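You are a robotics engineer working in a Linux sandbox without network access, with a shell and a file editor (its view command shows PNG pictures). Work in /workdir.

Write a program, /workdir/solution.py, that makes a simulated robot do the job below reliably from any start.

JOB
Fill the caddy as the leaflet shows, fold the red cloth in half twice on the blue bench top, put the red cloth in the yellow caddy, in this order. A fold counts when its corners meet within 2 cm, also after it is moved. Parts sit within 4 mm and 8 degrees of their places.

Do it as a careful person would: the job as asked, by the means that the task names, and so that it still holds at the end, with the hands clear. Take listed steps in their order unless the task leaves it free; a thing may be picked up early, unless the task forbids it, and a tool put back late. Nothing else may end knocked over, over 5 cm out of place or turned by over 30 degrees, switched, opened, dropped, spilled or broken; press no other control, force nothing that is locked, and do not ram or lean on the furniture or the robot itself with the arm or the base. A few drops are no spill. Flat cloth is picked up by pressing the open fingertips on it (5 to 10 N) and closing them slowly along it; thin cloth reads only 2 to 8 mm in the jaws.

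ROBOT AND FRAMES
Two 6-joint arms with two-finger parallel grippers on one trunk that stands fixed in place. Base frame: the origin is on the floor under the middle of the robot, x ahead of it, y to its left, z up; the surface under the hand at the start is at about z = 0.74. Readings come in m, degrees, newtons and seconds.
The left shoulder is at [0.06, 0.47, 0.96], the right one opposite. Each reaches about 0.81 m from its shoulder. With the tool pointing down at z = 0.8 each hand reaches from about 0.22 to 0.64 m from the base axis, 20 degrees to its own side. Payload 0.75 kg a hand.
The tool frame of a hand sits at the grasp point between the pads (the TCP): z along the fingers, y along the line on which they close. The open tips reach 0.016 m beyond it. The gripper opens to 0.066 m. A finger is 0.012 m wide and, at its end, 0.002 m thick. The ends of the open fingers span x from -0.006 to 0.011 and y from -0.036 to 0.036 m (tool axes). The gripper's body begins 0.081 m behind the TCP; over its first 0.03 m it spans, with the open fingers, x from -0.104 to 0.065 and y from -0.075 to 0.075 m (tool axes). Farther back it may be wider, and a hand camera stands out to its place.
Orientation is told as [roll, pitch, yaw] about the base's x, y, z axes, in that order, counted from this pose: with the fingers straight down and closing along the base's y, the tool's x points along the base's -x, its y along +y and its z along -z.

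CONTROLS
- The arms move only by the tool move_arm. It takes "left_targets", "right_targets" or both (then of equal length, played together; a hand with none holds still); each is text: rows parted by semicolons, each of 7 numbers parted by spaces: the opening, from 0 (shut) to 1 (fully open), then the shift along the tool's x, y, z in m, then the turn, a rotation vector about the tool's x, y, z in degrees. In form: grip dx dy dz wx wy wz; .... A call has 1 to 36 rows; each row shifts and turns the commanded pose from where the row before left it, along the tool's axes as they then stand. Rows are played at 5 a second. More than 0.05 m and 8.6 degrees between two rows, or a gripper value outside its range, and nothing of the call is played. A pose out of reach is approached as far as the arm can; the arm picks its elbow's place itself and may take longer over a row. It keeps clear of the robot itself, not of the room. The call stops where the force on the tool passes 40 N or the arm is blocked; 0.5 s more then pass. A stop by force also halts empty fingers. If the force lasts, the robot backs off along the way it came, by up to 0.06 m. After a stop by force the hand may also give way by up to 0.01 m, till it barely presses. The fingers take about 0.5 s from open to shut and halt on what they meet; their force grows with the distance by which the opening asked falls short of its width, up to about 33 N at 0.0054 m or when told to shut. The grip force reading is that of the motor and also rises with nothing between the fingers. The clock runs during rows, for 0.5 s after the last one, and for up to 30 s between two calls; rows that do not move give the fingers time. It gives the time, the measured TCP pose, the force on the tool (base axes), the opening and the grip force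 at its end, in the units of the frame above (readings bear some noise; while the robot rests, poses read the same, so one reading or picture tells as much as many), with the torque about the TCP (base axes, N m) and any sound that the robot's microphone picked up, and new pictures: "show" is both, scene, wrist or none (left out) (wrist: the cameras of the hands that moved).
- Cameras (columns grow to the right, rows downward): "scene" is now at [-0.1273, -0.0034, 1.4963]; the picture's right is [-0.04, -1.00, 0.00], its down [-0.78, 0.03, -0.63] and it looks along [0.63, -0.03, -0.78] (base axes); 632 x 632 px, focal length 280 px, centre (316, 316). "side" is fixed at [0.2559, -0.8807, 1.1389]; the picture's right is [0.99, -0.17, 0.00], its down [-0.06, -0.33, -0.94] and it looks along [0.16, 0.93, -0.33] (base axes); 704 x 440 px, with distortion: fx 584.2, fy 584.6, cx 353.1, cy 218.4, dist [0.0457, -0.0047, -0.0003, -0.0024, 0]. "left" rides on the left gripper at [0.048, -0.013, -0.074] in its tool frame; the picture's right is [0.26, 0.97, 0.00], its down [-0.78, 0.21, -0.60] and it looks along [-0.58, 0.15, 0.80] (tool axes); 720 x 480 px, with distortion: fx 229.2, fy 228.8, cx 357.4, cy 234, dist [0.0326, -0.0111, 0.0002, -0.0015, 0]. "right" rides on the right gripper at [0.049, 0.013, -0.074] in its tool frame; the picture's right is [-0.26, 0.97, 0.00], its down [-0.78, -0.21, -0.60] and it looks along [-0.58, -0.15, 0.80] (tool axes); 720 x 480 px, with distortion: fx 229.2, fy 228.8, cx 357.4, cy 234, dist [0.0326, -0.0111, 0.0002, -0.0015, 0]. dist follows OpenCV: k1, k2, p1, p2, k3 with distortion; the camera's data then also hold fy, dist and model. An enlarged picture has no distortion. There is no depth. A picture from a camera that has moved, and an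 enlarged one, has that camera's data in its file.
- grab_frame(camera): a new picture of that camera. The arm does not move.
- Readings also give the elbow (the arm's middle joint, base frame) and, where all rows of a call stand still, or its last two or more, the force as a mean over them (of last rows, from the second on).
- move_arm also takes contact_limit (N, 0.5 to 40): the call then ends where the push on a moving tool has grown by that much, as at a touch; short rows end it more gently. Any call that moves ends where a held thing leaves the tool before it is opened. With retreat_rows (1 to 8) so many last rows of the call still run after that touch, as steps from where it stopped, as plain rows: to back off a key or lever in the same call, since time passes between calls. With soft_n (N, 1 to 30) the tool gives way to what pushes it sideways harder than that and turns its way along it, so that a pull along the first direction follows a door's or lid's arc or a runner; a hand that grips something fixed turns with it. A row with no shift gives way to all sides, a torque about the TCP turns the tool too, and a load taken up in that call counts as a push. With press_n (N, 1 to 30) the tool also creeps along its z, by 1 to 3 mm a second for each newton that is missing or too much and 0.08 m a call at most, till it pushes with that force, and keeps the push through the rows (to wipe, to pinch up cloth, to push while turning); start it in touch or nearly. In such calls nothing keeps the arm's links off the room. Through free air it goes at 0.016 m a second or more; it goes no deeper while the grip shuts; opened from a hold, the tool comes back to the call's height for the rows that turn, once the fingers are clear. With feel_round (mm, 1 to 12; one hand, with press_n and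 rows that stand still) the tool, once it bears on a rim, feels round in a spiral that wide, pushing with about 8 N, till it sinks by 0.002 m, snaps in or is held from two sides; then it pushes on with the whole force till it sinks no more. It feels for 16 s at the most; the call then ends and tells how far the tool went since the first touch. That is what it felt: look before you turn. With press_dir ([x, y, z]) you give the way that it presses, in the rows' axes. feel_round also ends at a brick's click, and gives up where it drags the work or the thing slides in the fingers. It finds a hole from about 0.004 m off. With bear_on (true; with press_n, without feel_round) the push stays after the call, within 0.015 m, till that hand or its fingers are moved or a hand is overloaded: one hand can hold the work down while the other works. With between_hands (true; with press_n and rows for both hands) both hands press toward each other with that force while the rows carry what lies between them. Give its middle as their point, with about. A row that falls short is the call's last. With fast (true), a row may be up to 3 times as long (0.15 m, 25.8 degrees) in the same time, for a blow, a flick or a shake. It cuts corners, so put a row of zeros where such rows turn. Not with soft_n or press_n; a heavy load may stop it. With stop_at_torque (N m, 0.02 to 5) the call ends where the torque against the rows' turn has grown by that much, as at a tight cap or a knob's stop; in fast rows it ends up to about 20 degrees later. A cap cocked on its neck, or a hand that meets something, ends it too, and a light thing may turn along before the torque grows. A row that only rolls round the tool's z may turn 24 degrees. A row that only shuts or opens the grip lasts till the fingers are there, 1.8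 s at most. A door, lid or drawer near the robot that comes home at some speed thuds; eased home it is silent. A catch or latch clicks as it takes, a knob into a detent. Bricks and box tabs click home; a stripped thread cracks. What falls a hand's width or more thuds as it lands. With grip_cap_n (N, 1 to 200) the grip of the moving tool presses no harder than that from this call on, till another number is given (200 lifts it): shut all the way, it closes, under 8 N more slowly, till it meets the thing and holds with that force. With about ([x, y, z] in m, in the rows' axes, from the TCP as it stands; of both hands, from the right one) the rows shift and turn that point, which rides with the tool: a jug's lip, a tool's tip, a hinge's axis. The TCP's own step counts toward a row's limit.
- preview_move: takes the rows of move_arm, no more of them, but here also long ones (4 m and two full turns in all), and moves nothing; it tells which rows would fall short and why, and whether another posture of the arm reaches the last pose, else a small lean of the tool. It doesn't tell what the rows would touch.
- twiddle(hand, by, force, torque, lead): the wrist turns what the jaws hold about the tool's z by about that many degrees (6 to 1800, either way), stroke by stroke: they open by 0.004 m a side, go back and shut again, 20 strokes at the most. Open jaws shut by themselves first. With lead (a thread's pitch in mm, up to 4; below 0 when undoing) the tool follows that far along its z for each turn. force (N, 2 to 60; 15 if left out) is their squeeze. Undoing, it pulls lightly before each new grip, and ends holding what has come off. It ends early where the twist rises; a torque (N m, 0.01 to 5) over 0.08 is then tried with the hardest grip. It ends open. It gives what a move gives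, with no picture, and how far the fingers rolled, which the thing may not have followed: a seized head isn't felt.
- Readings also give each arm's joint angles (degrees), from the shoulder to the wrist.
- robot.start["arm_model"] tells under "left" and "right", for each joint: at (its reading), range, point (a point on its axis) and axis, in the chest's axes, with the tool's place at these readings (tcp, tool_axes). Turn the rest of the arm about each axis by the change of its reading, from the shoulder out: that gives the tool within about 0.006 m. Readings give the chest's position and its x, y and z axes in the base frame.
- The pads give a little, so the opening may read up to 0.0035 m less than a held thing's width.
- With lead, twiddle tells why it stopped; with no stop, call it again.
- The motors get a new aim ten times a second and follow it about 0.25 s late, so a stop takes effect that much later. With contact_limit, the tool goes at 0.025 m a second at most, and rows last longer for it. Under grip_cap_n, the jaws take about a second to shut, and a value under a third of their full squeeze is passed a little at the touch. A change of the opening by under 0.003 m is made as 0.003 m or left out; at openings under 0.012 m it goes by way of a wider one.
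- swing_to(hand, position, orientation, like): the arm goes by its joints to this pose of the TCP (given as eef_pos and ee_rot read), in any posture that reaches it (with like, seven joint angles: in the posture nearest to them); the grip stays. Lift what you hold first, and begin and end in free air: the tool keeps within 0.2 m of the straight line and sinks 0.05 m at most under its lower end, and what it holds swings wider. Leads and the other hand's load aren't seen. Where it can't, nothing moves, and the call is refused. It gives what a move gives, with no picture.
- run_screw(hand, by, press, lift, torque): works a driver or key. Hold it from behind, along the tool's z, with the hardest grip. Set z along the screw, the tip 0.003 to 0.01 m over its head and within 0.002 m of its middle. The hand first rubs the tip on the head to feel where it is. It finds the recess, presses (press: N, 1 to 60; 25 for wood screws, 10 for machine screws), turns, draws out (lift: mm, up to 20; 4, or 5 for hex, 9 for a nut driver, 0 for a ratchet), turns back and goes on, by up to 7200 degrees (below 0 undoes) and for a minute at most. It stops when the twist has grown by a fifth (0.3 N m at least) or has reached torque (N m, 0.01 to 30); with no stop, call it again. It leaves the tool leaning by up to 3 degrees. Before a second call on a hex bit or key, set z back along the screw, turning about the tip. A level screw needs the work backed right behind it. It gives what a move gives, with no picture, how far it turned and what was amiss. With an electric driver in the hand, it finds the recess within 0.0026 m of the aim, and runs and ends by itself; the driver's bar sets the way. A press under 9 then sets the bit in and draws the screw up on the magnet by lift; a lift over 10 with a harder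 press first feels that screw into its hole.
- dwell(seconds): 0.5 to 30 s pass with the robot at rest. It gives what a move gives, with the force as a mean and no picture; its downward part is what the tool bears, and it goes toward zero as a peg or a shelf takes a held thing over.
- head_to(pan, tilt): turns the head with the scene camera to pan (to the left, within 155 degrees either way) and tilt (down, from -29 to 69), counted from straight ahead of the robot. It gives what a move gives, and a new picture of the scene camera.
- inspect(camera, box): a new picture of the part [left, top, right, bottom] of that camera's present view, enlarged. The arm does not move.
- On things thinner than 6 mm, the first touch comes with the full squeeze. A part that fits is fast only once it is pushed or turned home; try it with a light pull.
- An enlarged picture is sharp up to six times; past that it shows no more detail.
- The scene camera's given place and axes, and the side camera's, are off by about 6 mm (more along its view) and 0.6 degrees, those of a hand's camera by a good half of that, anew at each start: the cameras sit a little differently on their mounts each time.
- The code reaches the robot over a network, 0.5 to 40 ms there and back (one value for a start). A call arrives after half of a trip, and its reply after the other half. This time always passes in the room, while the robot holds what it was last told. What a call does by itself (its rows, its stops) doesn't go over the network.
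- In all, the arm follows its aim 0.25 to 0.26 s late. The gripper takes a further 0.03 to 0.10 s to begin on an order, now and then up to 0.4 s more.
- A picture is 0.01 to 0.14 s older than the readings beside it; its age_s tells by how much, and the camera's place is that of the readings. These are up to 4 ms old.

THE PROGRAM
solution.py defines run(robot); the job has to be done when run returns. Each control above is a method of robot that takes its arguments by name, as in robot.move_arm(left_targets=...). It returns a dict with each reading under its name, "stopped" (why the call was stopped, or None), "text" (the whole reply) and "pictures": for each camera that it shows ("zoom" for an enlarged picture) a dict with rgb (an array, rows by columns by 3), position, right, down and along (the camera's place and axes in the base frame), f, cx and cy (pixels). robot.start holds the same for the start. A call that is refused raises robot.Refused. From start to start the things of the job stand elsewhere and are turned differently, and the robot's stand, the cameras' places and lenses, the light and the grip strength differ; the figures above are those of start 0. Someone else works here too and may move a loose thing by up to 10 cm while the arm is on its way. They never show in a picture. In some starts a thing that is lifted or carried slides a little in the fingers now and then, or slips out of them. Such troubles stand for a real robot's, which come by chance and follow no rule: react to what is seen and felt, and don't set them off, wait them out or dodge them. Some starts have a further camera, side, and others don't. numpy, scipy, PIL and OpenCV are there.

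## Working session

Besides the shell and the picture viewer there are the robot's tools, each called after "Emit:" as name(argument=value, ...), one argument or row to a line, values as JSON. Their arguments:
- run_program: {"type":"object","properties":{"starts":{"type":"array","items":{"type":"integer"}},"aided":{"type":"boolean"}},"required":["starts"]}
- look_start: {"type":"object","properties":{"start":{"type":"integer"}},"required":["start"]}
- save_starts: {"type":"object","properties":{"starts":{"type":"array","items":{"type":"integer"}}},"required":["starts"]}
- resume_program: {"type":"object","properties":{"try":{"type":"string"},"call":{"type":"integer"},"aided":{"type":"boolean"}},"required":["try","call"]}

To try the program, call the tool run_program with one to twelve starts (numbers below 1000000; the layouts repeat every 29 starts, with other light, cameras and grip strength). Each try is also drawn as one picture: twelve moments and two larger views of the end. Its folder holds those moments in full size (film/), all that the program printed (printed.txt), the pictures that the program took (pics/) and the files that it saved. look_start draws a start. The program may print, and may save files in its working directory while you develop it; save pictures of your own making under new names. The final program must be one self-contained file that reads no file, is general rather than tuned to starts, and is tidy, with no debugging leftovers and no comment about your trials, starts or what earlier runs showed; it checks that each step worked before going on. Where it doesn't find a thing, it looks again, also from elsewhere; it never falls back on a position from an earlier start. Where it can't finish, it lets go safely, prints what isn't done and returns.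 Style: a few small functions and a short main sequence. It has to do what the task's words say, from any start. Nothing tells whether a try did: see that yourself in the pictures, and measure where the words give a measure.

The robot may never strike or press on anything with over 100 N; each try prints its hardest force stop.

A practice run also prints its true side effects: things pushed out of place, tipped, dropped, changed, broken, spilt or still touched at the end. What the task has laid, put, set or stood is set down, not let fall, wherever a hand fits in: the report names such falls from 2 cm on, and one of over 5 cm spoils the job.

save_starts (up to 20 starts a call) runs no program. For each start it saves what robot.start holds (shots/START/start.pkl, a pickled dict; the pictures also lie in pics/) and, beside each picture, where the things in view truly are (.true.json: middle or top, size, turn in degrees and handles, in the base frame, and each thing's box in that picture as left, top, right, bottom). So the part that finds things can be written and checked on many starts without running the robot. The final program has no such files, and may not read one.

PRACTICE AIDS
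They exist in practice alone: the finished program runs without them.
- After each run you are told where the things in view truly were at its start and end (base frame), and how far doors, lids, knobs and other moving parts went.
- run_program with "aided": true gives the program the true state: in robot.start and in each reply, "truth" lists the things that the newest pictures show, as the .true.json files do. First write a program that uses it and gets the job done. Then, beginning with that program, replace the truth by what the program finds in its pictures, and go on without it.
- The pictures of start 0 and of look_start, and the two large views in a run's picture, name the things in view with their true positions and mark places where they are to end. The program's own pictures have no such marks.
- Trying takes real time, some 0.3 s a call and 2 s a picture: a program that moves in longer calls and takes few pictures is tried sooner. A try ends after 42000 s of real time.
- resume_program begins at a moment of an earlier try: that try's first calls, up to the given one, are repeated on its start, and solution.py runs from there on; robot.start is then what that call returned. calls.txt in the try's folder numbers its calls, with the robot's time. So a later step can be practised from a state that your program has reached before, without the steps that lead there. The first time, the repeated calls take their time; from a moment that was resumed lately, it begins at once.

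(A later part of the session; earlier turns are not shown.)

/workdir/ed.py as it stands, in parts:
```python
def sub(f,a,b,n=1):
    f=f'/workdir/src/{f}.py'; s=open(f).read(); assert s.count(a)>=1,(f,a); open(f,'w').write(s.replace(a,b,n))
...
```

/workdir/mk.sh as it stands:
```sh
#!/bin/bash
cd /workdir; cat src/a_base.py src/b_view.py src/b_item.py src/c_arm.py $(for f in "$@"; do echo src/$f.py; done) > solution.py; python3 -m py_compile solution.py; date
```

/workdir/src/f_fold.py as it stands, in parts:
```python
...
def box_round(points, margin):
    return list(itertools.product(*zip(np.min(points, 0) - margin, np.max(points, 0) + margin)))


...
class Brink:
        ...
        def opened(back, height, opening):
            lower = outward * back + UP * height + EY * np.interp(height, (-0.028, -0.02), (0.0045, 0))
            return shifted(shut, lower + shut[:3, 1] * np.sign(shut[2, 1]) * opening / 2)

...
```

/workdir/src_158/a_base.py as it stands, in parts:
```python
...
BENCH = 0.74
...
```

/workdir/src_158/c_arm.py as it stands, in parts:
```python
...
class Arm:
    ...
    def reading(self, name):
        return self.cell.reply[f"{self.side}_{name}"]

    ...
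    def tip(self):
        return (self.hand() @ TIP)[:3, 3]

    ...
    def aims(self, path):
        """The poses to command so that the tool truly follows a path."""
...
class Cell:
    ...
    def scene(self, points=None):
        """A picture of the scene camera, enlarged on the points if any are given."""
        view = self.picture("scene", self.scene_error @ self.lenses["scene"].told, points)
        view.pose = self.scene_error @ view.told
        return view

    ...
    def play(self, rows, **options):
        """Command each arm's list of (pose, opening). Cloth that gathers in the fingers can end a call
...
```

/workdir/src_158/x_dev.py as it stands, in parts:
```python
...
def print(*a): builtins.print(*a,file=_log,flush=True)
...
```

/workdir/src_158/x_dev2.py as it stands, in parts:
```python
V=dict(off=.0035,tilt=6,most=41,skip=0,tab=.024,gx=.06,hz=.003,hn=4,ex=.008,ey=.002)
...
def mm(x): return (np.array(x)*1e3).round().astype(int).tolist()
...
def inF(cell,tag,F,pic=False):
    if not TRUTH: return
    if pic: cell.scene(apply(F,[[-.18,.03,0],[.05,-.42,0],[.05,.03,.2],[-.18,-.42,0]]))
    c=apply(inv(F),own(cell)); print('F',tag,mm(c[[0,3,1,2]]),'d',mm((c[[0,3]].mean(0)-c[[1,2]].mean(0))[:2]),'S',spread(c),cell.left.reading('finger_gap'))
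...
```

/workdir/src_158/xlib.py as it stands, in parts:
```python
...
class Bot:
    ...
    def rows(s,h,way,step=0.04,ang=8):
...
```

```bash
cd /workdir && cat src/f_fold.py
```

```text
# ---------------------------------------------------------------- handling the cloth

EX, EY = np.eye(3)[:2]
CREASE = 0.023                      # how much cloth stands above the fingertips in a pinch
CLEARANCE = 0.0105                  # between the bench's edge and fingertips that grip what hangs over it


def box_round(points, margin):
    return list(itertools.product(*zip(np.min(points, 0) - margin, np.max(points, 0) + margin)))


def see_cloth(cell):
    """The cloth in an enlarged scene picture, with the arms aside."""
    cell.clear()
    view = cell.scene(box_round(Cloth(cell.turn_head(20)).outline, 0.04))
    cloth_truth(cell,'see',Cloth(view)) #DEV
    return Cloth(view)


def hover(arm, pose, cloth):
    """Go over a pose on the cloth, and measure the hand's place on the cloth's outline."""
    arm.swing(arm.eased(shifted(pose, UP * 0.13)))
    arm.jaws(1)
    view = arm.look()
    eye, information, met = cloth.fit(view)
    print('sight',arm.side,met.sum(),len(met),(gap(arm.eye(),eye)*U).round(1),cloth.shows(view)) #DEV
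    if met.sum() >= 25 and norm(gap(view.pose, eye)[:3]) < 0.03:
        arm.doubt[[12, 13], [12, 13]] += 0.003 ** 2
        arm.learn_eye(eye, information)
    elif not cloth.shows(view):
        raise Trouble("the cloth isn't where it was")


def align(arm, pose, cloth, point, *ways):
    """Look closely at the cloth's sides that lie these ways from a point on it, with the hand turned as in
    the pose, and correct the arm's place by them."""
    rims = np.array([cloth.rim(point, way) for way in ways])
    over = arm.eased(frame(pose[:3, :3], rims.mean(0)) @ frame(origin=(-0.035, *0.06 * pose[2, 1:3])) @ inv(TIP))
    arm.swing(arm.eased(shifted(over, UP * 0.07)))
    arm.jaws(0)
    arm.move(over)
    seen = Cloth(arm.look(box_round(rims, np.array([0.04, 0.04, 0]))))
    shift = sum(rim - seen.rim(rim - way * 0.022, way) for rim, way in zip(rims, ways))
    print('align',mm(shift)) #DEV
    if norm(shift) > 0.02:
        raise Trouble("the cloth isn't where it was")
    arm.errors = arm.errors + np.r_[np.zeros(12), shift, 0]
    arm.jaws(1)


def rise(arm):
    """Take the push off the bench and go up."""
    arm.cell.play({arm: [(shifted(arm.aim, UP * lift), arm.grip) for lift in (0.02, 0.04)]})
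    arm.move(arm.eased(shifted(arm.hand(), UP * 0.1)))


def slide(arm, cloth, start, *goals):
    """Press the open fingertips on the cloth and slide it along the bench."""
    hover(arm, start, cloth)
    arm.press(start, 4)
    arm.move(*goals, step=0.015, press_n=7)
    say(arm,'slid',goals[-1]) #DEV
    rise(arm)


def clench(cell, arms):
    """Shut the fingers on cloth; where they halt with a weak grip, shut them anew."""
    cell.play({arm: [(arm.aim, 0)] for arm in arms}, grip_cap_n=200)
    for slack in (0.03, 0.05, 0.015, 0.08):
        weak = [arm for arm in arms if arm.reading("gripper_force") < 14]
        if weak:
            print('FIRM',[(a.reading('finger_gap'),a.reading('gripper_force')) for a in weak]) #DEV
            cell.play({arm: [(arm.aim, arm.reading("finger_gap") / 0.066 + slack), (arm.aim, 0)] for arm in weak})


def slip_out(arm, way):
    """Let go of cloth that lies on the lower finger: that one stays, then slides out along a way."""
    across = arm.hand()[:3, 1] * np.sign(arm.hand()[2, 1])
    arm.cell.play({arm: [(shifted(arm.aim, across * 0.033 * x), x) for x in (0.2, 0.3, 0.4)]})
    hand = arm.hand()
    arm.move(*(arm.eased(shifted(hand, way * out + UP * up)) for out, up in ((0.035, 0.004), (0.055, 0.03), (0.06, 0.12))),
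             step=0.015)


def pat(arm, point):
    """Press down a corner of the folded cloth, as its top layer may have curled up in the fingers."""
    pose = arm.eased(tip_pose(point, arm.bearing(point)))
    cloth_truth(arm.cell,'prepat',pic=True,F=frame(origin=point)) #DEV
    arm.grip = 0.1
    arm.move(arm.eased(shifted(pose, UP * 0.1)), arm.eased(shifted(pose, UP * 0.03)))
    arm.settle(arm.eased(shifted(pose, UP * 0.025)), 0.003, 2)
    arm.move(pose, step=0.006)
    say(arm,'pat',pose); cloth_truth(arm.cell,'pat',pic=True,F=frame(origin=arm.tip())) #DEV
    rise(arm)
    arm.park()


# ---------------------------------------------------------------- the first fold

def pinch_pose(arm, point, yaw, most):
    """The pose for a pinch that leans no more than the arm needs; None if that is more than `most` degrees."""
    poses = (tip_pose(point, yaw, tilt) for tilt in rad(np.arange(6, most, 2)))
    return next((pose for pose in poses if arm.stretch(pose) < 0.572), None)


def right_limit(cell):
    """The y to which the cloth is brought for the right hand, which has to stay clear of the filled caddy."""
    tall = max(seat(cell.caddy, part)[1, 3] for part in PARTS)
    return max(0.0, caddy_corners(cell.caddy)[:, 1].max() + 0.04, tall + 0.13)


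def fold_place(cell, cloth):
    """Where the middle of the cloth is to lie, so that both hands reach it."""
    return np.array([np.clip(cloth.middle[0] - 0.02, 0.395, 0.41), right_limit(cell) + cloth.width / 2, BENCH + 0.001])


def draw_near(cell, cloth):
    """Slide the flat cloth by its right edge to where the right hand reaches it."""
    start = cloth.rim(cloth.middle, -cloth.leftward) + cloth.leftward * 0.03 - UP * 0.001
    goal = fold_place(cell, cloth) - EY * (cloth.width / 2 - 0.03)
    slide(cell.left, cloth, tip_pose(start, heading(-cloth.leftward)), tip_pose(goal, -np.pi / 2))


def middle_poses(cell, cloth, most):
    """For each hand, its pose for a pinch at its end of the cloth's middle line; None if out of reach."""
    poses = {}
    for arm, near, far, side, inset in ((cell.left, 0, 3, 1, 0.0125), (cell.right, 1, 2, -1, 0.01)):
        outward, farward = cloth.leftward * side, unit(cloth.corners[far] - cloth.corners[near])
        point = cloth.corners[[near, far]].mean(0) - outward * 0.036
        point = (cloth.rim(point, farward) + cloth.rim(point, -farward)) / 2 - farward * 0.0015 * side
        point = point + farward*V.get('poff',{}).get(arm.side,0) #DEV
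        poses[arm] = pinch_pose(arm, cloth.rim(point, outward) - outward * inset - UP * 0.001, heading(-outward), most)
    return poses


def straddle(arm, pose):
    """Press the open fingertips on the cloth, anew if they land astray. Gives the aim without the push."""
    arm.jaws(0.85, grip_cap_n=200)
    for within in (0.003, 0.0045, np.inf):
        light = arm.press(pose, 8)
        astray = (arm.tip() - (pose @ TIP)[:3, 3]) @ pose[:3, 1]
        print('astray',arm.side[0],mm(astray)) #DEV
        if abs(astray) < within:
            return light
        arm.cell.play({arm: [(shifted(light, UP * 0.012), arm.grip)]})


def nip(cell, poses):
    """Close the pressing fingertips of both hands slowly along the cloth."""
    light = {arm: straddle(arm, pose) for arm, pose in poses.items()}
    A=ab(cell,poses); land_note(cell,poses) #DEV
    cell.play({arm: [(shifted(arm.aim, -UP * 0.0002 * (i % 2)), x) for i, x in enumerate(np.linspace(0.785, 0.18, 10))]
               for arm in poses})
    cell.play({arm: [(light[arm], 0.18), (shifted(light[arm], UP * 0.0005), 0.18)] for arm in poses})
    clench(cell, poses)
    pinch_note(cell,poses,A) #DEV


def kinked(view, cloth):
    """Whether the ridge between the hands has a kink: its steep flanks show pale."""
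    onward, across = np.mgrid[-0.05:0.05:0.001, -0.14:0.14:0.001, :1][:2]
    red = redness(sample(view.rgb, view.pixel(cloth.middle + onward * cloth.ahead + across * cloth.leftward)))
    print('kinks',np.sum(red < 0.65 * np.median(red))) #DEV
    return np.sum(red < 0.65 * np.median(red)) >= 300


def pinched_evenly(cell, cloth, depth, most):
    """Whether both hands hold the same ridge of cloth, and have drawn the near corners in by a finger's travel at most."""
    view = cell.scene(box_round(cloth.outline, 0.04))
    drawn = [(cloth.corner(near, view) - cloth.corners[3 - near]) @ cloth.ahead + depth for near in (0, 1)]
    print('drawn',mm(drawn)) #DEV
    return (not kinked(view, cloth) and drawn[0] > 0.012 and max(drawn) < most
            and min(arm.reading("finger_gap") for arm in cell.arms) >= 0.0014)


def unpinch(cell):
    """Open the fingers along the cloth, and go up."""
    cell.play({arm: [(shifted(arm.loaded(arm.aim, -UP * 6), UP * 0.0002 * (i % 2)), x)
                     for i, x in enumerate(np.linspace(0, 1, 12))] for arm in cell.arms})
    for arm in cell.arms:
        rise(arm)


def smoothed(cell, depth):
    """The cloth as it lies once it is drawn from behind the robot's chest, and one half of it away from any ridge."""
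    cloth = see_cloth(cell)
    for _ in range(2):
        ridges = np.maximum(depth - cloth.sides, 0) + 0.011 * cloth.hidden
        print('ridges',mm(ridges),cloth.hidden,mm(cloth.corners[:,0])) #DEV
        if ridges.max() < 0.011:
            break
        way = cloth.ahead * (-1 if cloth.corners[:2, 0].min() - ridges.max() > 0.245 else 1)
        point = cloth.middle + way * 0.075 + cloth.leftward * 0.13 * np.clip((ridges[0] - ridges[1]) / ridges.max() * 2, -1, 1)
        arm, way = min(cell.arms, key=lambda arm: norm(point - arm.shoulder)), way * (ridges.max() + 0.012)
        goal = arm.eased(tip_pose(point + way, arm.bearing(point)))
        slide(arm, cloth, arm.eased(shifted(goal, -way)), goal)
        cloth = see_cloth(cell)
    return cloth


def lay_in_half(cell, cloth, poses):
    """Lift the cloth by its middle line, so that it hangs in two halves, and draw it over the bench toward the robot.
    The fingers lean inward, which keeps the crease taut and the halves square."""
    left, right = ((pose @ TIP)[:3, 3] for pose in poses.values())
    start = frame(turn(UP * heading(np.cross(left - right, UP))), (left + right) / 2)
    half = cloth.depth / 2
    hang, goal = half - CREASE, frame(origin=(0.335, *fold_place(cell, cloth)[1:]))
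    rolls = {cell.left: rad(30), cell.right: rad(45)}
    holds = {arm: shifted(leaned(inv(start) @ poses[arm], EX * rad(lean)), EY * 0.003 * np.sign(lean))
             for arm, lean in ((cell.left, -16), (cell.right, 9))}

    def go(*stops):
        cell.move({arm: [arm.eased(line @ nudge([x, 0, z, 0, -rolls[arm] * roll, 0]) @ holds[arm])
                         for line, x, z, roll in stops] for arm in poses}, step=0.02)

    for height in (0.02, half / 2, half + 0.02):
        go((start, 0, height, 0))
    for x, roll in ((0.085, 0), (0.145, 0.55), (0.2, 1)):
        go((goal, x, half + 0.02, roll))
    lnote(cell,'hang') #DEV
    go(*((goal, x, hang * height, roll) for x, height, roll in
         ((0.2, 1.08, 1), (0.165, 0.94, 1), (0.125, 0.82, 0.8), (0.088, 0.63, 0.65), (0.054, 0.41, 0.5),
          (0.024, 0.2, 0.4), (0, 0.063, 0.33))))
    lnote(cell,'down') #DEV
    cell.play({arm: [(arm.aim, 0.25), (arm.aim, 0.45)] for arm in poses})
    go((goal, -0.04, 0.012, 0.33), (goal, -0.045, 0.04, 0.33), (goal, -0.04, 0.13, 0.33))


def first_fold(cell, depth):
    """Fold the far half of the cloth, which is that deep, on the near half."""
    lean = 23
    for attempt in range(8):
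        cloth = smoothed(cell, depth)
        poses = middle_poses(cell, cloth, lean)
        if any(pose is None for pose in poses.values()):
            draw_near(cell, cloth)
            lean += 10
            continue
        for arm, pose in poses.items():
            hover(arm, pose, cloth)
        align(cell.left, poses[cell.left], cloth, (poses[cell.left] @ TIP)[:3, 3] - cloth.leftward * 0.035, cloth.ahead)
        cell.left.move(shifted(poses[cell.left], UP * 0.06))
        cell.cloth=cloth #DEV
        nip(cell, poses)
        if pinched_evenly(cell, cloth, depth, 0.033 + 0.003 * attempt):
            return lay_in_half(cell, cloth, poses)
        unpinch(cell)
    raise Trouble("the fingers don't get hold of the cloth's middle")


# ---------------------------------------------------------------- gripping the cloth at the bench's edge

# Where and how the left hand grips: its x on the bench's edge; how far the cloth is turned there; the hand's yaw, tilt and
# roll on the cloth; how far that hangs over; the left and right corner of its open side, and how far ahead of that side the
# grip is; from where the lower finger comes in; the least thickness of all the layers. Each has a form for a far edge.
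EdgeGrip = collections.namedtuple("EdgeGrip", "x skew yaw tilt roll overhang corners inset outward least")
END_GRIP = EdgeGrip(0.39, 0, 0, 0, rad(-38), 0.0365, (3, 2), -0.06, (0, 0.035, 0), 0.0019)
CORNER_GRIP = EdgeGrip(0.375, 0, rad(45), 0, rad(-57), 0.038, (0, 1), 0.028, (-0.052, 0.019, 0), 0.003)
FAR_GRIPS = {END_GRIP: END_GRIP._replace(x=0.33, skew=rad(24), tilt=rad(28), inset=-0.04),
             CORNER_GRIP: CORNER_GRIP._replace(x=0.335, yaw=rad(55), tilt=rad(15), roll=rad(-54))}


class Brink:
    """The bench's left edge, over which the folded cloth is slid so that a finger gets under it."""

    def __init__(self, cell, grip):
        """Find the edge; measure the cloth while it lies flat; feel for the edge with the hand turned as it will grip."""
        self.cell, self.arm, cloth = cell, cell.left, see_cloth(cell)
        xs, start = np.arange(grip.x - 0.06, grip.x + 0.1, 0.004), cloth.outline[:, 1].max()
        ys = find_brink(cell.scene(), xs, np.arange(start - 0.06, 1.1, 0.001)) + np.arange(-0.03, 0.03, 0.001)
        self.y = find_brink(cell.scene([(xs[0], ys[0], BENCH), (xs[-1], ys[-1], BENCH)]), xs, ys)
        print('brink',round(self.y,4)) #DEV
        self.grip = grip = FAR_GRIPS[grip] if self.y > 0.82 else grip
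        self.axes = tip_pose(np.zeros(3), grip.yaw, grip.tilt, grip.roll)[:3, :3]
        left, right = map(cloth.corner, grip.corners)
        self.length = norm(left - right)
        self.offset = inv(self.anchor(cloth)) @ on_bench(left, heading(left - right) - np.pi / 2)
        self.errors = self.feel()

    def anchor(self, cloth):
        """What hangs over droops, so the cloth's place is measured at its right corner."""
        return cloth.side_frame(self.grip.corners[1], self.length - 0.05)

    def feel(self):
        """Touch the bench's top and its side with shut fingers. Gives the arm's errors there."""
        arm, x, axes = self.arm, self.grip.x, turn(UP * self.grip.skew) @ self.axes
        top, side = (frame(axes, point - way * (np.abs(way @ axes[:, :2]) @ [0.006, 0.002])) @ inv(TIP)
                     for way, point in ((-UP, (x, self.y - 0.025, BENCH)), (-EY, (x, self.y, BENCH - 0.012))))
        arm.swing(arm.eased(shifted(top, UP * 0.1)))
        arm.jaws(0)
        arm.doubt[[13, 14], [13, 14]] += 0.005 ** 2
        self.cell.play({arm: [(arm.press(top, 4), 0)]})
        arm.move(shifted(top, UP * 0.02), shifted(side, EY * 0.021 + UP * 0.032), step=0.02)
        try:
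            arm.move(shifted(side, EY * 0.021), step=0.01)
            self.cell.play({arm: [(shifted(arm.press(side, 2, -EY), EY * 0.012), 0)]})
        except Trouble:
            arm.errors[13] -= 0.007     # the fingers have met the bench too soon
            raise
        finally:
            arm.move(*(arm.eased(shifted(side, EY * 0.012 + UP * height)) for height in (0.025, 0.12)), step=0.02)
        arm.jaws(1)
        return arm.errors

    def slide_out(self):
        """Slide the cloth till its left side hangs over. Gives the cloth and a frame at its left corner."""
        goal = on_bench((self.grip.x, self.y + self.grip.overhang), self.grip.skew) @ frame(origin=-EX * self.grip.inset)
        for slack in np.linspace(1, 1.8, 5):
            cloth = see_cloth(self.cell)
            corner = self.anchor(cloth) @ self.offset
            print('edge',(gap(goal,corner)*U).round(1)[[0,1,5]],round(self.length,3)); inF(self.cell,'edge',corner) #DEV
            miss = gap(corner, goal)[[0, 1, 5]]
            if np.all(np.abs(miss) / (0.02, 0.004, rad(4)) < slack):
                return cloth, corner
            lead = self.grip.overhang + 0.03 if miss[1] > 0 else self.length - 0.04     # pushed cloth would buckle
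            touch = tip_pose((apply(inv(corner), cloth.middle)[0], -lead, 0.003), -np.pi / 2)
            slide(self.arm, cloth, corner @ touch, shifted(goal @ touch, EY * 0.0025 * np.sign(miss[1])))
        raise Trouble("the cloth doesn't slide to the bench's edge")

    def tab(self, corner):
        """How much of the overhanging cloth comes between the fingers."""
        return (apply(corner, EX * self.grip.inset)[1] - self.y - CLEARANCE) / corner[1, 1]

    def take(self, cloth, corner):
        """Grip all the overhanging layers from above and below. The lower finger rises as the jaws close,
        and keeps off the bench while it could catch under its top."""
        arm, inset, outward = self.arm, self.grip.inset, corner[:3, :3] @ self.grip.outward
        shut = corner @ frame(self.axes, (inset, -self.tab(corner), 0)) @ inv(TIP)

        def opened(back, height, opening):
            lower = outward * back + UP * height + EY * np.interp(height, (-0.028, -0.02), (0.0045, 0))
            return shifted(shut, lower + shut[:3, 1] * np.sign(shut[2, 1]) * opening / 2)

        arm.errors, under = self.errors, 0.015 - 0.066 * abs(shut[2, 1])
        align(arm, shut, cloth, apply(corner, (inset, -self.grip.overhang - 0.025, 0.002)), -corner[:3, 0] * np.sign(inset))
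        arm.move(arm.eased(opened(1, 0.03, 0.066)), arm.eased(opened(1, under, 0.066)), step=0.02)
        try:
            arm.move(opened(0, under, 0.066), step=0.015)
            arm.settle(opened(0, under, 0.066), 0.002, 2)
            say(arm,'under',opened(0, under, 0.066)) #DEV
            stages = np.linspace((under, 0.066), (0.002, 0.016), 9)[1:]
            self.cell.play({arm: list(zip(arm.aims([opened(0, *stage) for stage in stages]), stages[:, 1] / 0.066))})
            clench(self.cell, [arm])
            say(arm,'shut',opened(0,.002,.016)); inF(self.cell,'shut',corner,1); intool(arm) #DEV
            if arm.reading("finger_gap") < self.grip.least:
                raise Trouble("the fingers haven't got all the layers of the cloth")
        except Trouble:
            arm.grip = 1
            arm.move(opened(0, under, 0.066), *(arm.eased(opened(1, height, 0.066)) for height in (under, 0.03)), step=0.015)
            raise


# ---------------------------------------------------------------- the second fold

def second_fold(cell, brink):
    """Take the left end of the once folded cloth by its faces and lay it over on the right end."""
    arm, inset, length, (cloth, strip) = cell.left, brink.grip.inset, brink.length, brink.slide_out()
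    radius = length / 2 - brink.tab(strip)

    def over(across, height, roll, drift=np.zeros(3)):
        point = (inset, -length / 2 - across * radius, height * radius)
        return arm.eased(shifted(strip @ tip_pose(point, 0, brink.grip.tilt, rad(roll)), drift))

    def moved():
        return cloth.corner(1, cell.scene(box_round(cloth.corners[1:2], 0.05))) - cloth.corner(1)

    align(arm, over(1, 0, 45), cloth, apply(strip, (-0.035, 0.035 - length, 0.002)), strip[:3, 0], -strip[:3, 1])
    landing = arm.errors
    arm.move(shifted(arm.hand(), UP * 0.07))
    brink.take(cloth, strip)
    drawn_in = np.clip(moved() @ strip[:3, :3], -0.004, (0.004, 0.035, 0))     # by the closing fingers
    offset = strip[:3, :3] @ (drawn_in * [-1, 1, 0] + [-0.001, brink.y + 0.007 - arm.tip()[1], 0])
    ascent = [over(-0.97, 0.08, -38), over(-0.88, 0.22, -38), over(-0.6, 0.42, -20), over(-0.3, 0.48, 5), over(0, 0.48, 30)]
    arm.move(*ascent, step=0.02)
    print('apex',arm.reading("finger_gap")) #DEV
    if arm.reading("finger_gap") < brink.grip.least:
        arm.move(*ascent[::-1], step=0.02)
        slip_out(arm, EY)
        raise Trouble("a layer of the cloth has slipped out of the fingers")
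    print('switch',(gap(arm.hand(),arm.hand(None,landing))*U).round(1)) #DEV
    arm.errors = landing
    arm.move(over(0.3, 0.44, 45), over(0.55, 0.38, 45), over(0.75, 0.3, 45), step=0.02)
    drift = moved()
    print('offset',mm(offset)) #DEV
    for across, height in ((0.88, 0.22), (0.96, 0.16), (1, 0.09), (1, 0.09)):
        print('drift',mm(drawn_in),mm(drift+offset),round(length,3)); across<.9 and inF(cell,'mid',strip) #DEV
        arm.move(over(across, height, 45, drift + offset), step=0.015)
        drift += strip[:3, 1] * (strip[:3, 1] @ (moved() - drift))     # the lower half may be pulled along
    arm.settle(over(1, 0.09, 45, drift + offset), 0.002, 2)
    print('drift',mm(drawn_in),mm(drift+offset),round(length,3)); say(arm,'laid',over(1, 0.09, 45, drift + offset)); inF(cell,'laid',strip,1) #DEV
    slip_out(arm, -strip[:3, 1])
    arm.park() #DEV
    inF(cell,'fold2',strip,1) #DEV


# ---------------------------------------------------------------- putting the cloth in the caddy

def turn_cloth(cell):
    """Turn the twice folded cloth round on the spot, so that its open corner becomes the near left one."""
    cloth = see_cloth(cell)
    middle = cloth.middle + UP * 0.003
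    slide(cell.left, cloth, tip_pose(middle, heading(cloth.leftward)),
          *(tip_pose((0.42, *middle[1:]), yaw) for yaw in (0, -np.pi / 2)))


def lay_in(cell, brink, errors):
    """Lift the folded cloth by its open corner, let it hang, and lay it out in the bay, where the arm has these errors."""
    arm, (cloth, packet) = cell.left, brink.slide_out()
    size = np.array([cloth.depth, -brink.length, 0])
    brink.take(cloth, packet)
    held = inv(packet) @ arm.hand() @ TIP
    way, length = unit((size - held[:3, 3]) * [1, 1, 0]), norm((size - held[:3, 3])[:2]) - 0.008

    def over(corner, onward, height, lean=-29):
        axes = turn(np.cross(way, UP) * rad(lean)) @ held[:3, :3]
        return arm.eased(corner @ frame(axes, held[:3, 3] * [1, 1, 0] + (way * onward + UP * height) * length) @ inv(TIP))

    arm.move(*(over(packet, *stop) for stop in ((0, 0.05, 0), (0.085, 0.25, -5), (0.25, 0.55, -13), (0.47, 0.8, -20),
                                                 (0.68, 0.97, -26), (0.76, 1.2))), step=0.02)
    cloth_truth(cell,'hang',pic=True); intool(arm) #DEV
    overview(cell)
    arm.errors = errors
    place = cell.caddy @ frame(origin=BAY + (0.009, -0.006, 0) - size / 2)
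    if V.get('bench'): place=on_bench((.45,.12))@frame(origin=-size/2) #DEV
    arm.move(shifted(over(packet, 0.76, 1.55), -EY * 0.1), over(place, 0.3, 1.55), over(place, 0.8, 1.45),
             over(place, 0.82, 1.1))
    cloth_truth(cell,'over',pic=True,F=place) #DEV
    arm.move(*(over(place, onward, height) for onward, height in
               ((0.8, 0.98), (0.72, 0.9), (0.55, 0.72), (0.33, 0.5), (0.13, 0.27), (0, 0.07))), step=0.015)
    say(arm,'laid',over(place,0,.07)); cloth_truth(cell,'laid',pic=True,F=place) #DEV
    slip_out(arm, -place[:3, :3] @ way)
    pat(arm, apply(place, (0.018, -0.027, 0.006)))
    cloth_truth(cell,'in',pic=True,F=place) #DEV
```

```bash
cd /workdir && ls runs/164_start384/pics | tail -60 | tr '\n' ' '; echo; sed -n '415,440p' runs/164_start384/calls.txt | cut -c1-300; cat mkf.sh; cat rq.py
```

```text
604_zoom.json 604_zoom.png 607_zoom.json 607_zoom.png 611_zoom.json 611_zoom.png 615_zoom.json 615_zoom.png 616_scene.json 616_scene.png 617_zoom.json 617_zoom.png 619_scene.json 619_scene.png 620_zoom.json 620_zoom.png 623_right.json 623_right.png 634_scene.json 634_scene.png 635_zoom.json 635_zoom.png 638_right.json 638_right.png 647_scene.json 647_scene.png 648_zoom.json 648_zoom.png 650_zoom.json 650_zoom.png 651_zoom.json 651_zoom.png 652_zoom.json 652_zoom.png 653_zoom.json 653_zoom.png 654_zoom.json 654_zoom.png 655_zoom.json 655_zoom.png 656_zoom.json 656_zoom.png 657_zoom.json 657_zoom.png 658_zoom.json 658_zoom.png 659_zoom.json 659_zoom.png 660_zoom.json 660_zoom.png 661_zoom.json 661_zoom.png 662_zoom.json 662_zoom.png 663_zoom.json 663_zoom.png 664_scene.json 664_scene.png 665_zoom.json 665_zoom.png 
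415 442.3 s move_arm
416 443.4 s move_arm
417 445.5 s swing_to
418 446.7 s move_arm
419 447.6 s move_arm
420 447.7 s inspect
421 449.3 s move_arm
422 451.6 s move_arm
423 452.8 s move_arm
424 453.6 s move_arm
425 454.3 s move_arm
426 456.5 s move_arm
427 457.4 s move_arm
428 457.4 s inspect
429 457.5 s inspect
430 461.1 s move_arm
431 463.3 s move_arm
432 463.3 s inspect
433 464.6 s move_arm
434 464.6 s inspect
435 465.6 s move_arm
436 465.6 s inspect
437 466.6 s move_arm
438 466.7 s inspect
439 467.4 s move_arm
440 467.5 s inspect
#!/bin/bash
/workdir/mk.sh d_fill e_haul f_fold x_dev x_dev2 g_main x_resume
# rq.py 'do' run:save[:V] ... : write the queue and tell the calls to resume from
import sys,os,glob
jobs=[]
for spec in sys.argv[2:]:
    name,save,*v=spec.split(':',2)
    t=[float(l.split()[2]) for l in open(f'runs/{name}/log.txt') if l.startswith(f'SAVE {save} ')][0]
    c=[l.split()[0] for l in open(f'runs/{name}/calls.txt') if l[0].isdigit() and 'swing_to' in l and abs(float(l.split()[1])-t)<.11]
    print(name,'call',c[-1]); jobs.append((name,dict(file=save,do=sys.argv[1],V=eval('dict(%s)'%''.join(v)))))
open('queue.txt','w').write(repr(jobs))
for f in glob.glob('q/*'): os.remove(f)
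```

```bash
cd /workdir && cat mont.py; grep -n -E "edge|under|shut|drift|offset|intool|align|apex|SAVE" runs/164_start384/log.txt | cut -c1-260 | head -50; ls runs/164_start384/pics | grep png | awk -F_ '$1>440 && $1<500' | tr '\n' ' '; grep -n "def inF" -A22 src/x_dev*.py | cut -c1-220
```

```text
# mont.py RUNDIR from to [cols] : montage of the zoom pictures
import sys,glob,cv2,numpy as np,os
d,a,b=sys.argv[1],int(sys.argv[2]),int(sys.argv[3]); cols=int(sys.argv[4]) if len(sys.argv)>4 else 4
fs=[f for f in sorted(glob.glob(f'runs/{d}/pics/*.png')) if a<=int(os.path.basename(f).split('_')[0])<=b and 'scene' not in f]
W=1600//cols; ims=[]
for f in fs:
    im=cv2.imread(f); s=W/max(im.shape[:2]); im=cv2.resize(im,None,fx=s,fy=s,interpolation=cv2.INTER_AREA)
    o=np.zeros((W,W,3),np.uint8); o[:im.shape[0],:im.shape[1]]=im[:W,:W]; cv2.putText(o,os.path.basename(f)[:-4],(4,18),0,.6,(0,255,0),2); ims.append(o)
while len(ims)%cols: ims.append(np.zeros((W,W,3),np.uint8))
cv2.imwrite(sys.argv[5] if len(sys.argv)>5 else 'mont.png',np.vstack([np.hstack(ims[i:i+cols]) for i in range(0,len(ims),cols)]))
16:shut r t 43.0 [ 0.25  -0.272  0.824] [-0.7 -1.4 -1.5  0.1 -0.   0.1] F [0.2, -1.4, 5.3] gap 0.0256 25.5
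45:shut r t 78.7 [ 0.325 -0.579  0.826] [-0.1  1.5 -1.7  0.3 -0.3 -0.2] F [-1.0, 1.6, 3.8] gap 0.0256 25.4
81:shut r t 118.1 [ 0.255 -0.43   0.824] [-1.  -1.1 -2.4  0.1  0.3 -0.2] F [-2.4, 0.0, 0.8] gap 0.0256 25.2
114:shut r t 155.4 [ 0.362 -0.176  0.823] [ 1.  -0.8 -1.9 -0.3 -0.3  0. ] F [-4.2, -3.6, 4.6] gap 0.0256 25.7
147:shut r t 194.2 [ 0.25  -0.2    0.825] [-1.  -0.7 -2.2  0.1  0.3 -0.4] F [0.4, 0.9, 6.7] gap 0.0176 25.3
185:shut r t 239.5 [ 0.609 -0.189  0.87 ] [ 3.9  2.4  7.2  1.  -1.2  0.4] F [21.4, 11.8, -0.8] gap 0.0148 23.9
225:shut r t 282.7 [ 0.62  -0.136  0.858] [ 0.2  0.9 -1.5  0.1 -0.2 -0.1] F [-19.2, -13.5, -0.2] gap 0.0148 23.7
251:SAVE fill 312.4
266:align [1, 0, 0]
280:SAVE fold1 388.4
288:edge [  16.2 -208.1    1. ] 0.39
289:F edge [[-4, 1, 1], [-6, -10, 3], [-8, -381, 1], [-5, -391, 2]] d [1, 382] S 392 0.0655
297:edge [ 2.5  2.  -0.5] 0.39
298:F edge [[-5, -9, -23], [-6, -12, -8], [-8, -382, 1], [-6, -392, 2]] d [2, 376] S 384 0.0655
299:align [-4, 0, 0]
300:align [2, 0, 0]
301:under l t 454.3 [0.398 0.565 0.749] [ 3.1  1.   2.   0.1 -0.7 -0.6] F [-1.3, -1.2, -5.7] gap 0.0659 0.0
302:shut l t 457.4 [0.395 0.58  0.763] [ 0.4  0.1  3.4  0.2 -0.1 -0. ] F [-1.9, -2.9, -3.1] gap 0.0029 25.9
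303:F shut [[-15, 3, 21], [-13, 0, 44], [-2, -350, 1], [0, -359, 2]] d [-13, 356] S 363 0.0029
305:apex 0.0025
307:offset [-5, 31, 0]
308:drift [4, 28, 0] [-1, 58, 0] 0.39
310:drift [4, 28, 0] [-1, 58, 0] 0.39
311:drift [4, 28, 0] [-1, 58, 0] 0.39
312:drift [4, 28, 0] [-1, 56, 0] 0.39
313:drift [4, 28, 0] [-1, 55, 0] 0.39
319:SAVE fold 477.1
344:SAVE turned 572.5
352:edge [  -8.  -182.     7.9] 0.187
353:F edge [[14, 0, 2], [4, -22, 4], [1, -19, 1], [-2, -10, 2]] d [10, 4] S 24 0.0659
359:edge [-4.4  1.5  0.4] 0.187
360:F edge [[3, -10, -7], [7, -13, -10], [0, -23, -8], [-3, -16, -9]] d [6, 8] S 13 0.0659
361:align [-1, 0, 0]
362:under l t 624.7 [0.376 0.58  0.735] [ 0.2 -0.5 -0.8  0.1 -0.1 -0.1] F [-2.2, -2.6, -5.8] gap 0.0655 0.1
364:shut l t 633.5 [0.366 0.583 0.759] [-0.6 -3.   1.9 -0.6 -0.1 -0.3] F [0.6, 0.0, 0.0] gap 0.0032 26.0
365:F shut [[37, -4, 19], [23, -21, 21], [12, -23, 21], [11, -16, 27]] d [18, 7] S 31 0.0032
380:SAVE put_away 667.9
394:SAVE slide_back 724.5
405:SAVE check 731.0
448_scene.png 449_zoom.png 453_zoom.png 459_zoom.png 467_zoom.png 468_zoom.png 472_zoom.png 474_zoom.png 476_zoom.png 478_zoom.png 480_zoom.png 482_zoom.png 486_zoom.png 487_scene.png 488_zoom.png 490_scene.png 491_zoom.png 494_right.png src/x_dev2.py:32:def inF(cell,tag,F,pic=False):
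src/x_dev2.py-33-    if not TRUTH: return
src/x_dev2.py-34-    if pic: cell.scene(apply(F,[[-.18,.03,0],[.05,-.42,0],[.05,.03,.2],[-.18,-.42,0]]))
src/x_dev2.py-35-    c=apply(inv(F),own(cell)); print('F',tag,mm(c[[0,3,1,2]]),'d',mm((c[[0,3]].mean(0)-c[[1,2]].mean(0))[:2]),'S',spread(c),cell.left.reading('finger_gap'))
src/x_dev2.py-36-def ab(cell,poses):
src/x_dev2.py-37-    if not TRUTH: return
src/x_dev2.py-38-    cell.view=cell.scene(box_round(cell.cloth.outline,.04)); c=own(cell); out=[]
src/x_dev2.py-39-    for arm,n,f in ((cell.left,0,3),(cell.right,1,2)):
src/x_dev2.py-40-        u=unit(c[f]-c[n]); t=arm.tip(); out.append(np.array([(t-c[n])@u,(c[f]-t)@u]))
src/x_dev2.py-41-    return np.array(out)
src/x_dev2.py-42-def pack(v): return dict(rgb=cv2.imencode('.png',v.rgb.astype(np.uint8))[1],pose=v.pose,focal=v.focal,centre=v.centre,dist=v.dist)
src/x_dev2.py-43-def pinch_note(cell,poses,A):
src/x_dev2.py-44-    if not TRUTH: return
src/x_dev2.py-45-    C=ab(cell,poses)
src/x_dev2.py-46-    print('Q',*[f"| t{np.degrees(np.arccos(-poses[a][2,2])):.0f} {mm(A[i,0]-A[i,1])} {mm(A[i]-C[i])} ={mm(C[i,0]-C[i,1])} g{a.reading('finger_gap')*1e4:.0f}" for i,a in enumerate(poses)])
src/x_dev2.py-47-    pickle.dump(dict(before=pack(cell.cloth.view),after=pack(cell.view),tips=[a.tip() for a in poses],own=own(cell),A=A,C=C,gaps=[a.reading('finger_gap') for a in poses]),open('pinch.pkl','ab'))
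src/x_dev2.py-48-def lnote(cell,tag):
src/x_dev2.py-49-    if not TRUTH: return
src/x_dev2.py-50-    cell.scene([[.28,-.03,.74],[.6,-.03,.74],[.55,.25,.92],[.28,.25,.74]]); c=own(cell); l,r=cell.left.tip(),cell.right.tip()
src/x_dev2.py-51-    print('L',tag,'left',mm(c[0]-l),mm(c[3]-l),'right',mm(c[1]-r),mm(c[2]-r),'pairs',spread(c[[0,3]]),spread(c[[1,2]]),'bend',[round(float(a.bend(a.hand())),2) for a in cell.arms])
src/x_dev2.py-52-def land_note(cell,poses):
src/x_dev2.py-53-    c=cell.cloth
src/x_dev2.py-54-    print('land',[(round(float((a.tip()-(p@TIP)[:3,3])@c.ahead*1e3),1),round(float((a.tip()-(p@TIP)[:3,3])@c.leftward*1e3),1),round(float(np.degrees(gap(p,a.hand())[3:]@c.leftward)),1)) for a,p in poses.
```

```bash
cd /workdir && python3 mont.py 164_start384 449 486 4
```

```text
(no output)
```

View /workdir/mont.png

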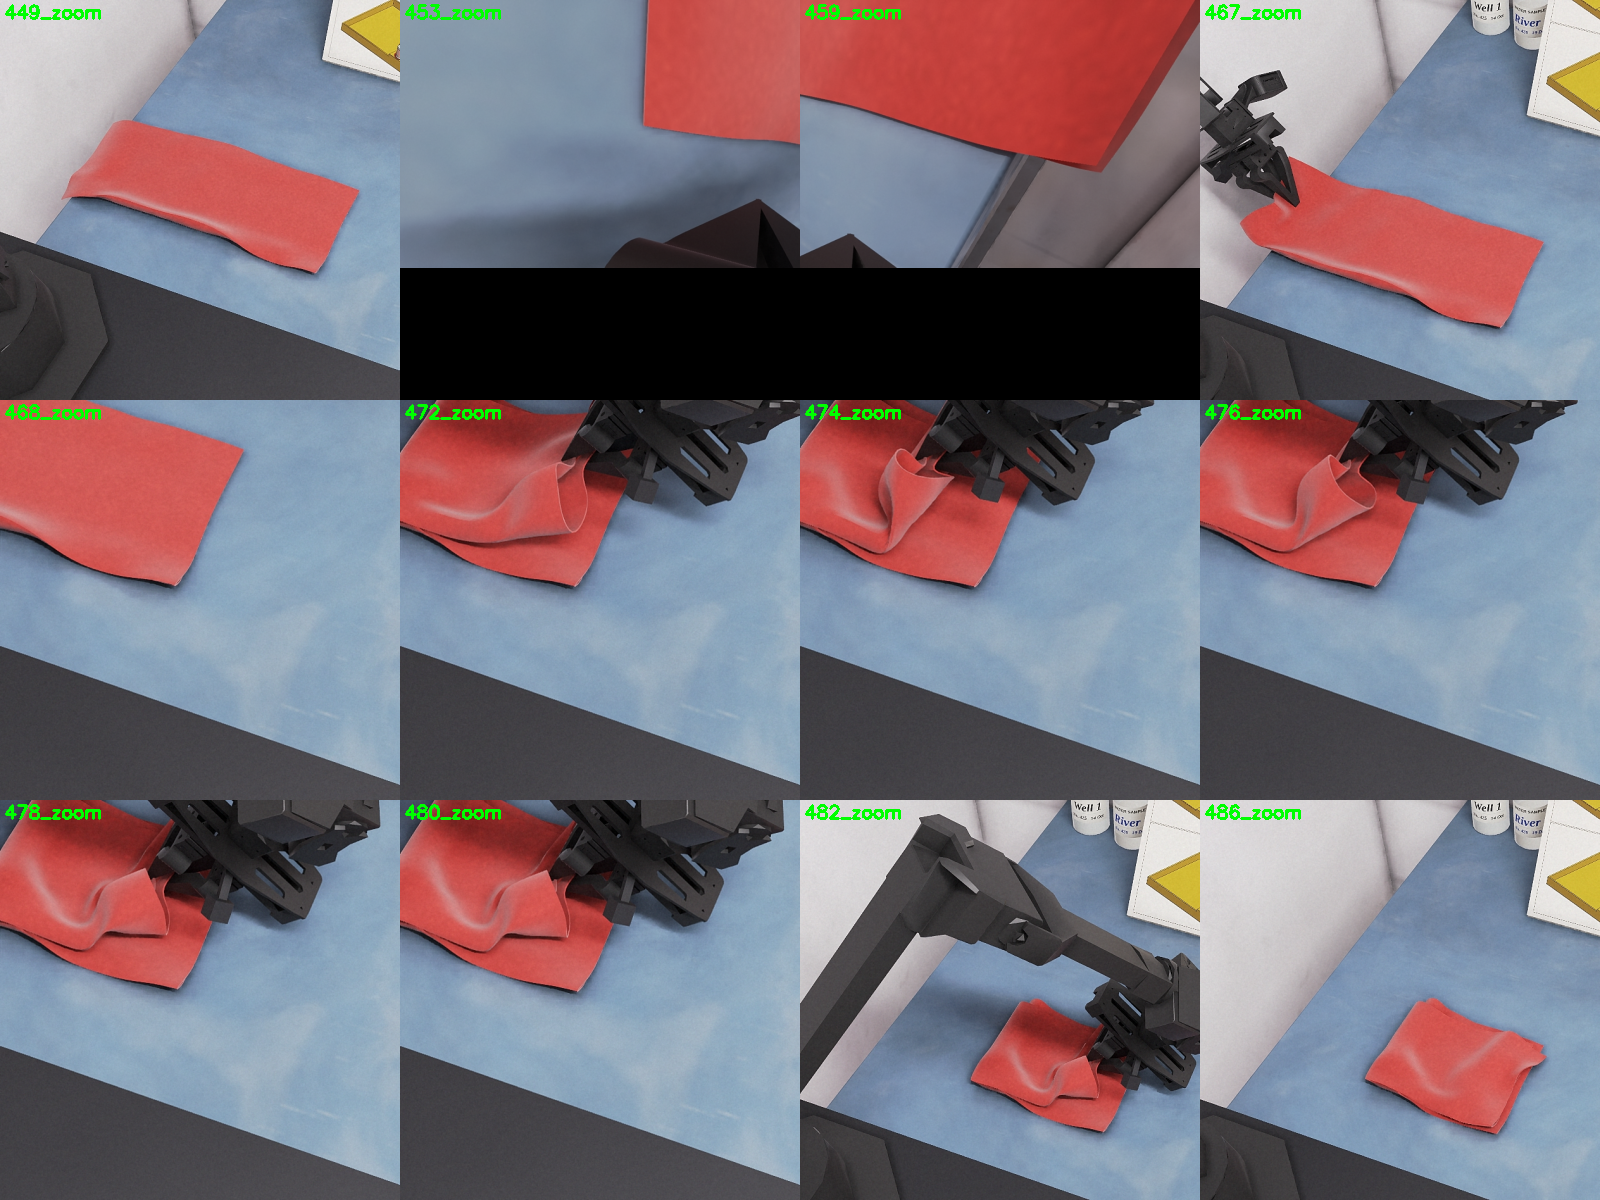

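```bash
cd /workdir && cat ed.py | head -30; cat src/x_resume.py; python3 - <<'E'
from ed import *
sub('f_fold',"""            self.cell.play({arm: list(zip(arm.aims([opened(0, *stage) for stage in stages]), stages[:, 1] / 0.066))})
""","""            if V.get('stage'): stage_pics(self,corner,list(zip(arm.aims([opened(0, *stage) for stage in stages]), stages[:, 1] / 0.066))); stages=stages[-1:] #DEV
            self.cell.play({arm: list(zip(arm.aims([opened(0, *stage) for stage in stages]), stages[:, 1] / 0.066))})
""")
E
cat >> src/x_dev2.py <<'E'
def stage_pics(b,corner,rows):
    cell,arm=b.cell,b.arm
    def shot(tag):
        p=np.array([b.grip.x,b.y,BENCH]); cell.scene(box_round([p],np.array([.08,.07,.02]))); cell.robot.inspect(camera='left',box=[230,130,490,390])
        inF(cell,tag,corner); print('  tip',mm(arm.tip()-p),arm.reading('force'))
    shot('st0')
    for i in (0,2,4):
        cell.play({arm:rows[i:i+2]}); shot(f'st{i+2}')
E
./mkf.sh; python3 rq.py 'second_fold(cell,Brink(cell,END_GRIP))' 164_start384:fold1:stage=1 164_start389:fold1:stage=1 162_start355:fold1:stage=1
```

```text
def sub(f,a,b,n=1):
    f=f'/workdir/src/{f}.py'; s=open(f).read(); assert s.count(a)>=1,(f,a); open(f,'w').write(s.replace(a,b,n))
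def cut(f,a,b,new):
    f=f'/workdir/src/{f}.py'; s=open(f).read(); i=s.index(a); j=s.index(b,i+1) if b else len(s); open(f,'w').write(s[:i]+new+s[j:])
_run=run
def run(robot):
    if robot.start['time_s']<1: return _run(robot)
    cell,kw=again(robot)
    for a in cell.arms: a.grip=1
    V.update(kw.get('V',{}))
    try: exec(kw['do'])
    except Exception:
        import traceback; print(traceback.format_exc()[-600:])
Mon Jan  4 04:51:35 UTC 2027
164_start384 call 367
164_start389 call 419
162_start355 call 355
```

Emit:
resume_program(
  try="164_start384",
  call=367,
  aided=true,
)

```text
start 384: the program ran to its end; ended at 467 s after 87 calls; force stops 0; side effects: none; picture: runs/165_start384/film.png
truly, at the start (base frame, m): red capped bottle middle [0.364, -0.163, 0.782], turned 6.0 degrees; green capped bottle middle [0.26, -0.416, 0.782], turned 12.0 degrees; blue capped bottle middle [0.33, -0.567, 0.782], turned -50.0 degrees; purple capped bottle middle [0.254, -0.259, 0.782], turned 51.0 degrees; small spirit bottle middle [0.254, -0.187, 0.785], turned 55.0 degrees; thermometer case middle [0.611, -0.166, 0.807], turned -107.0 degrees; black labelling marker middle [0.625, -0.12, 0.807], turned -107.0 degrees; red cloth middle [0.384, 0.06, 0.741], its own corners [[0.226, 0.256, 0.741], [0.234, -0.127, 0.742], [0.533, -0.13, 0.741], [0.525, 0.252, 0.741]], 100% lying open; blue bench top top [0.56, -0.045, 0.74], turned -90.0 degrees; yellow caddy top [0.455, -0.322, 0.745], turned -90.0 degrees; yellow caddy middle [0.455, -0.35, 0.757], turned -90.0 degrees; pen stand middle [0.618, -0.143, 0.755], turned -107.0 degrees; leaflet middle [0.754, 0.155, 0.873], turned -92.0 degrees
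truly, at the end (base frame, m): red capped bottle middle [0.356, -0.45, 0.787], turned -34.0 degrees; green capped bottle middle [0.402, -0.45, 0.787], turned 3.0 degrees; blue capped bottle middle [0.449, -0.45, 0.787], turned -30.0 degrees; purple capped bottle middle [0.496, -0.45, 0.787], turned 1.0 degrees; small spirit bottle middle [0.534, -0.45, 0.789], turned -35.0 degrees; thermometer case middle [0.564, -0.434, 0.807], turned -148.0 degrees; black labelling marker middle [0.563, -0.468, 0.808], turned -108.0 degrees; red cloth middle [0.373, 0.309, 0.746], its own corners [[0.436, 0.209, 0.746], [0.446, 0.229, 0.741], [0.432, 0.215, 0.743], [0.441, 0.223, 0.744]], 26% lying open; blue bench top top [0.56, -0.045, 0.74], turned -90.0 degrees; yellow caddy top [0.455, -0.322, 0.745], turned -90.0 degrees; yellow caddy middle [0.455, -0.35, 0.757], turned -90.0 degrees
```

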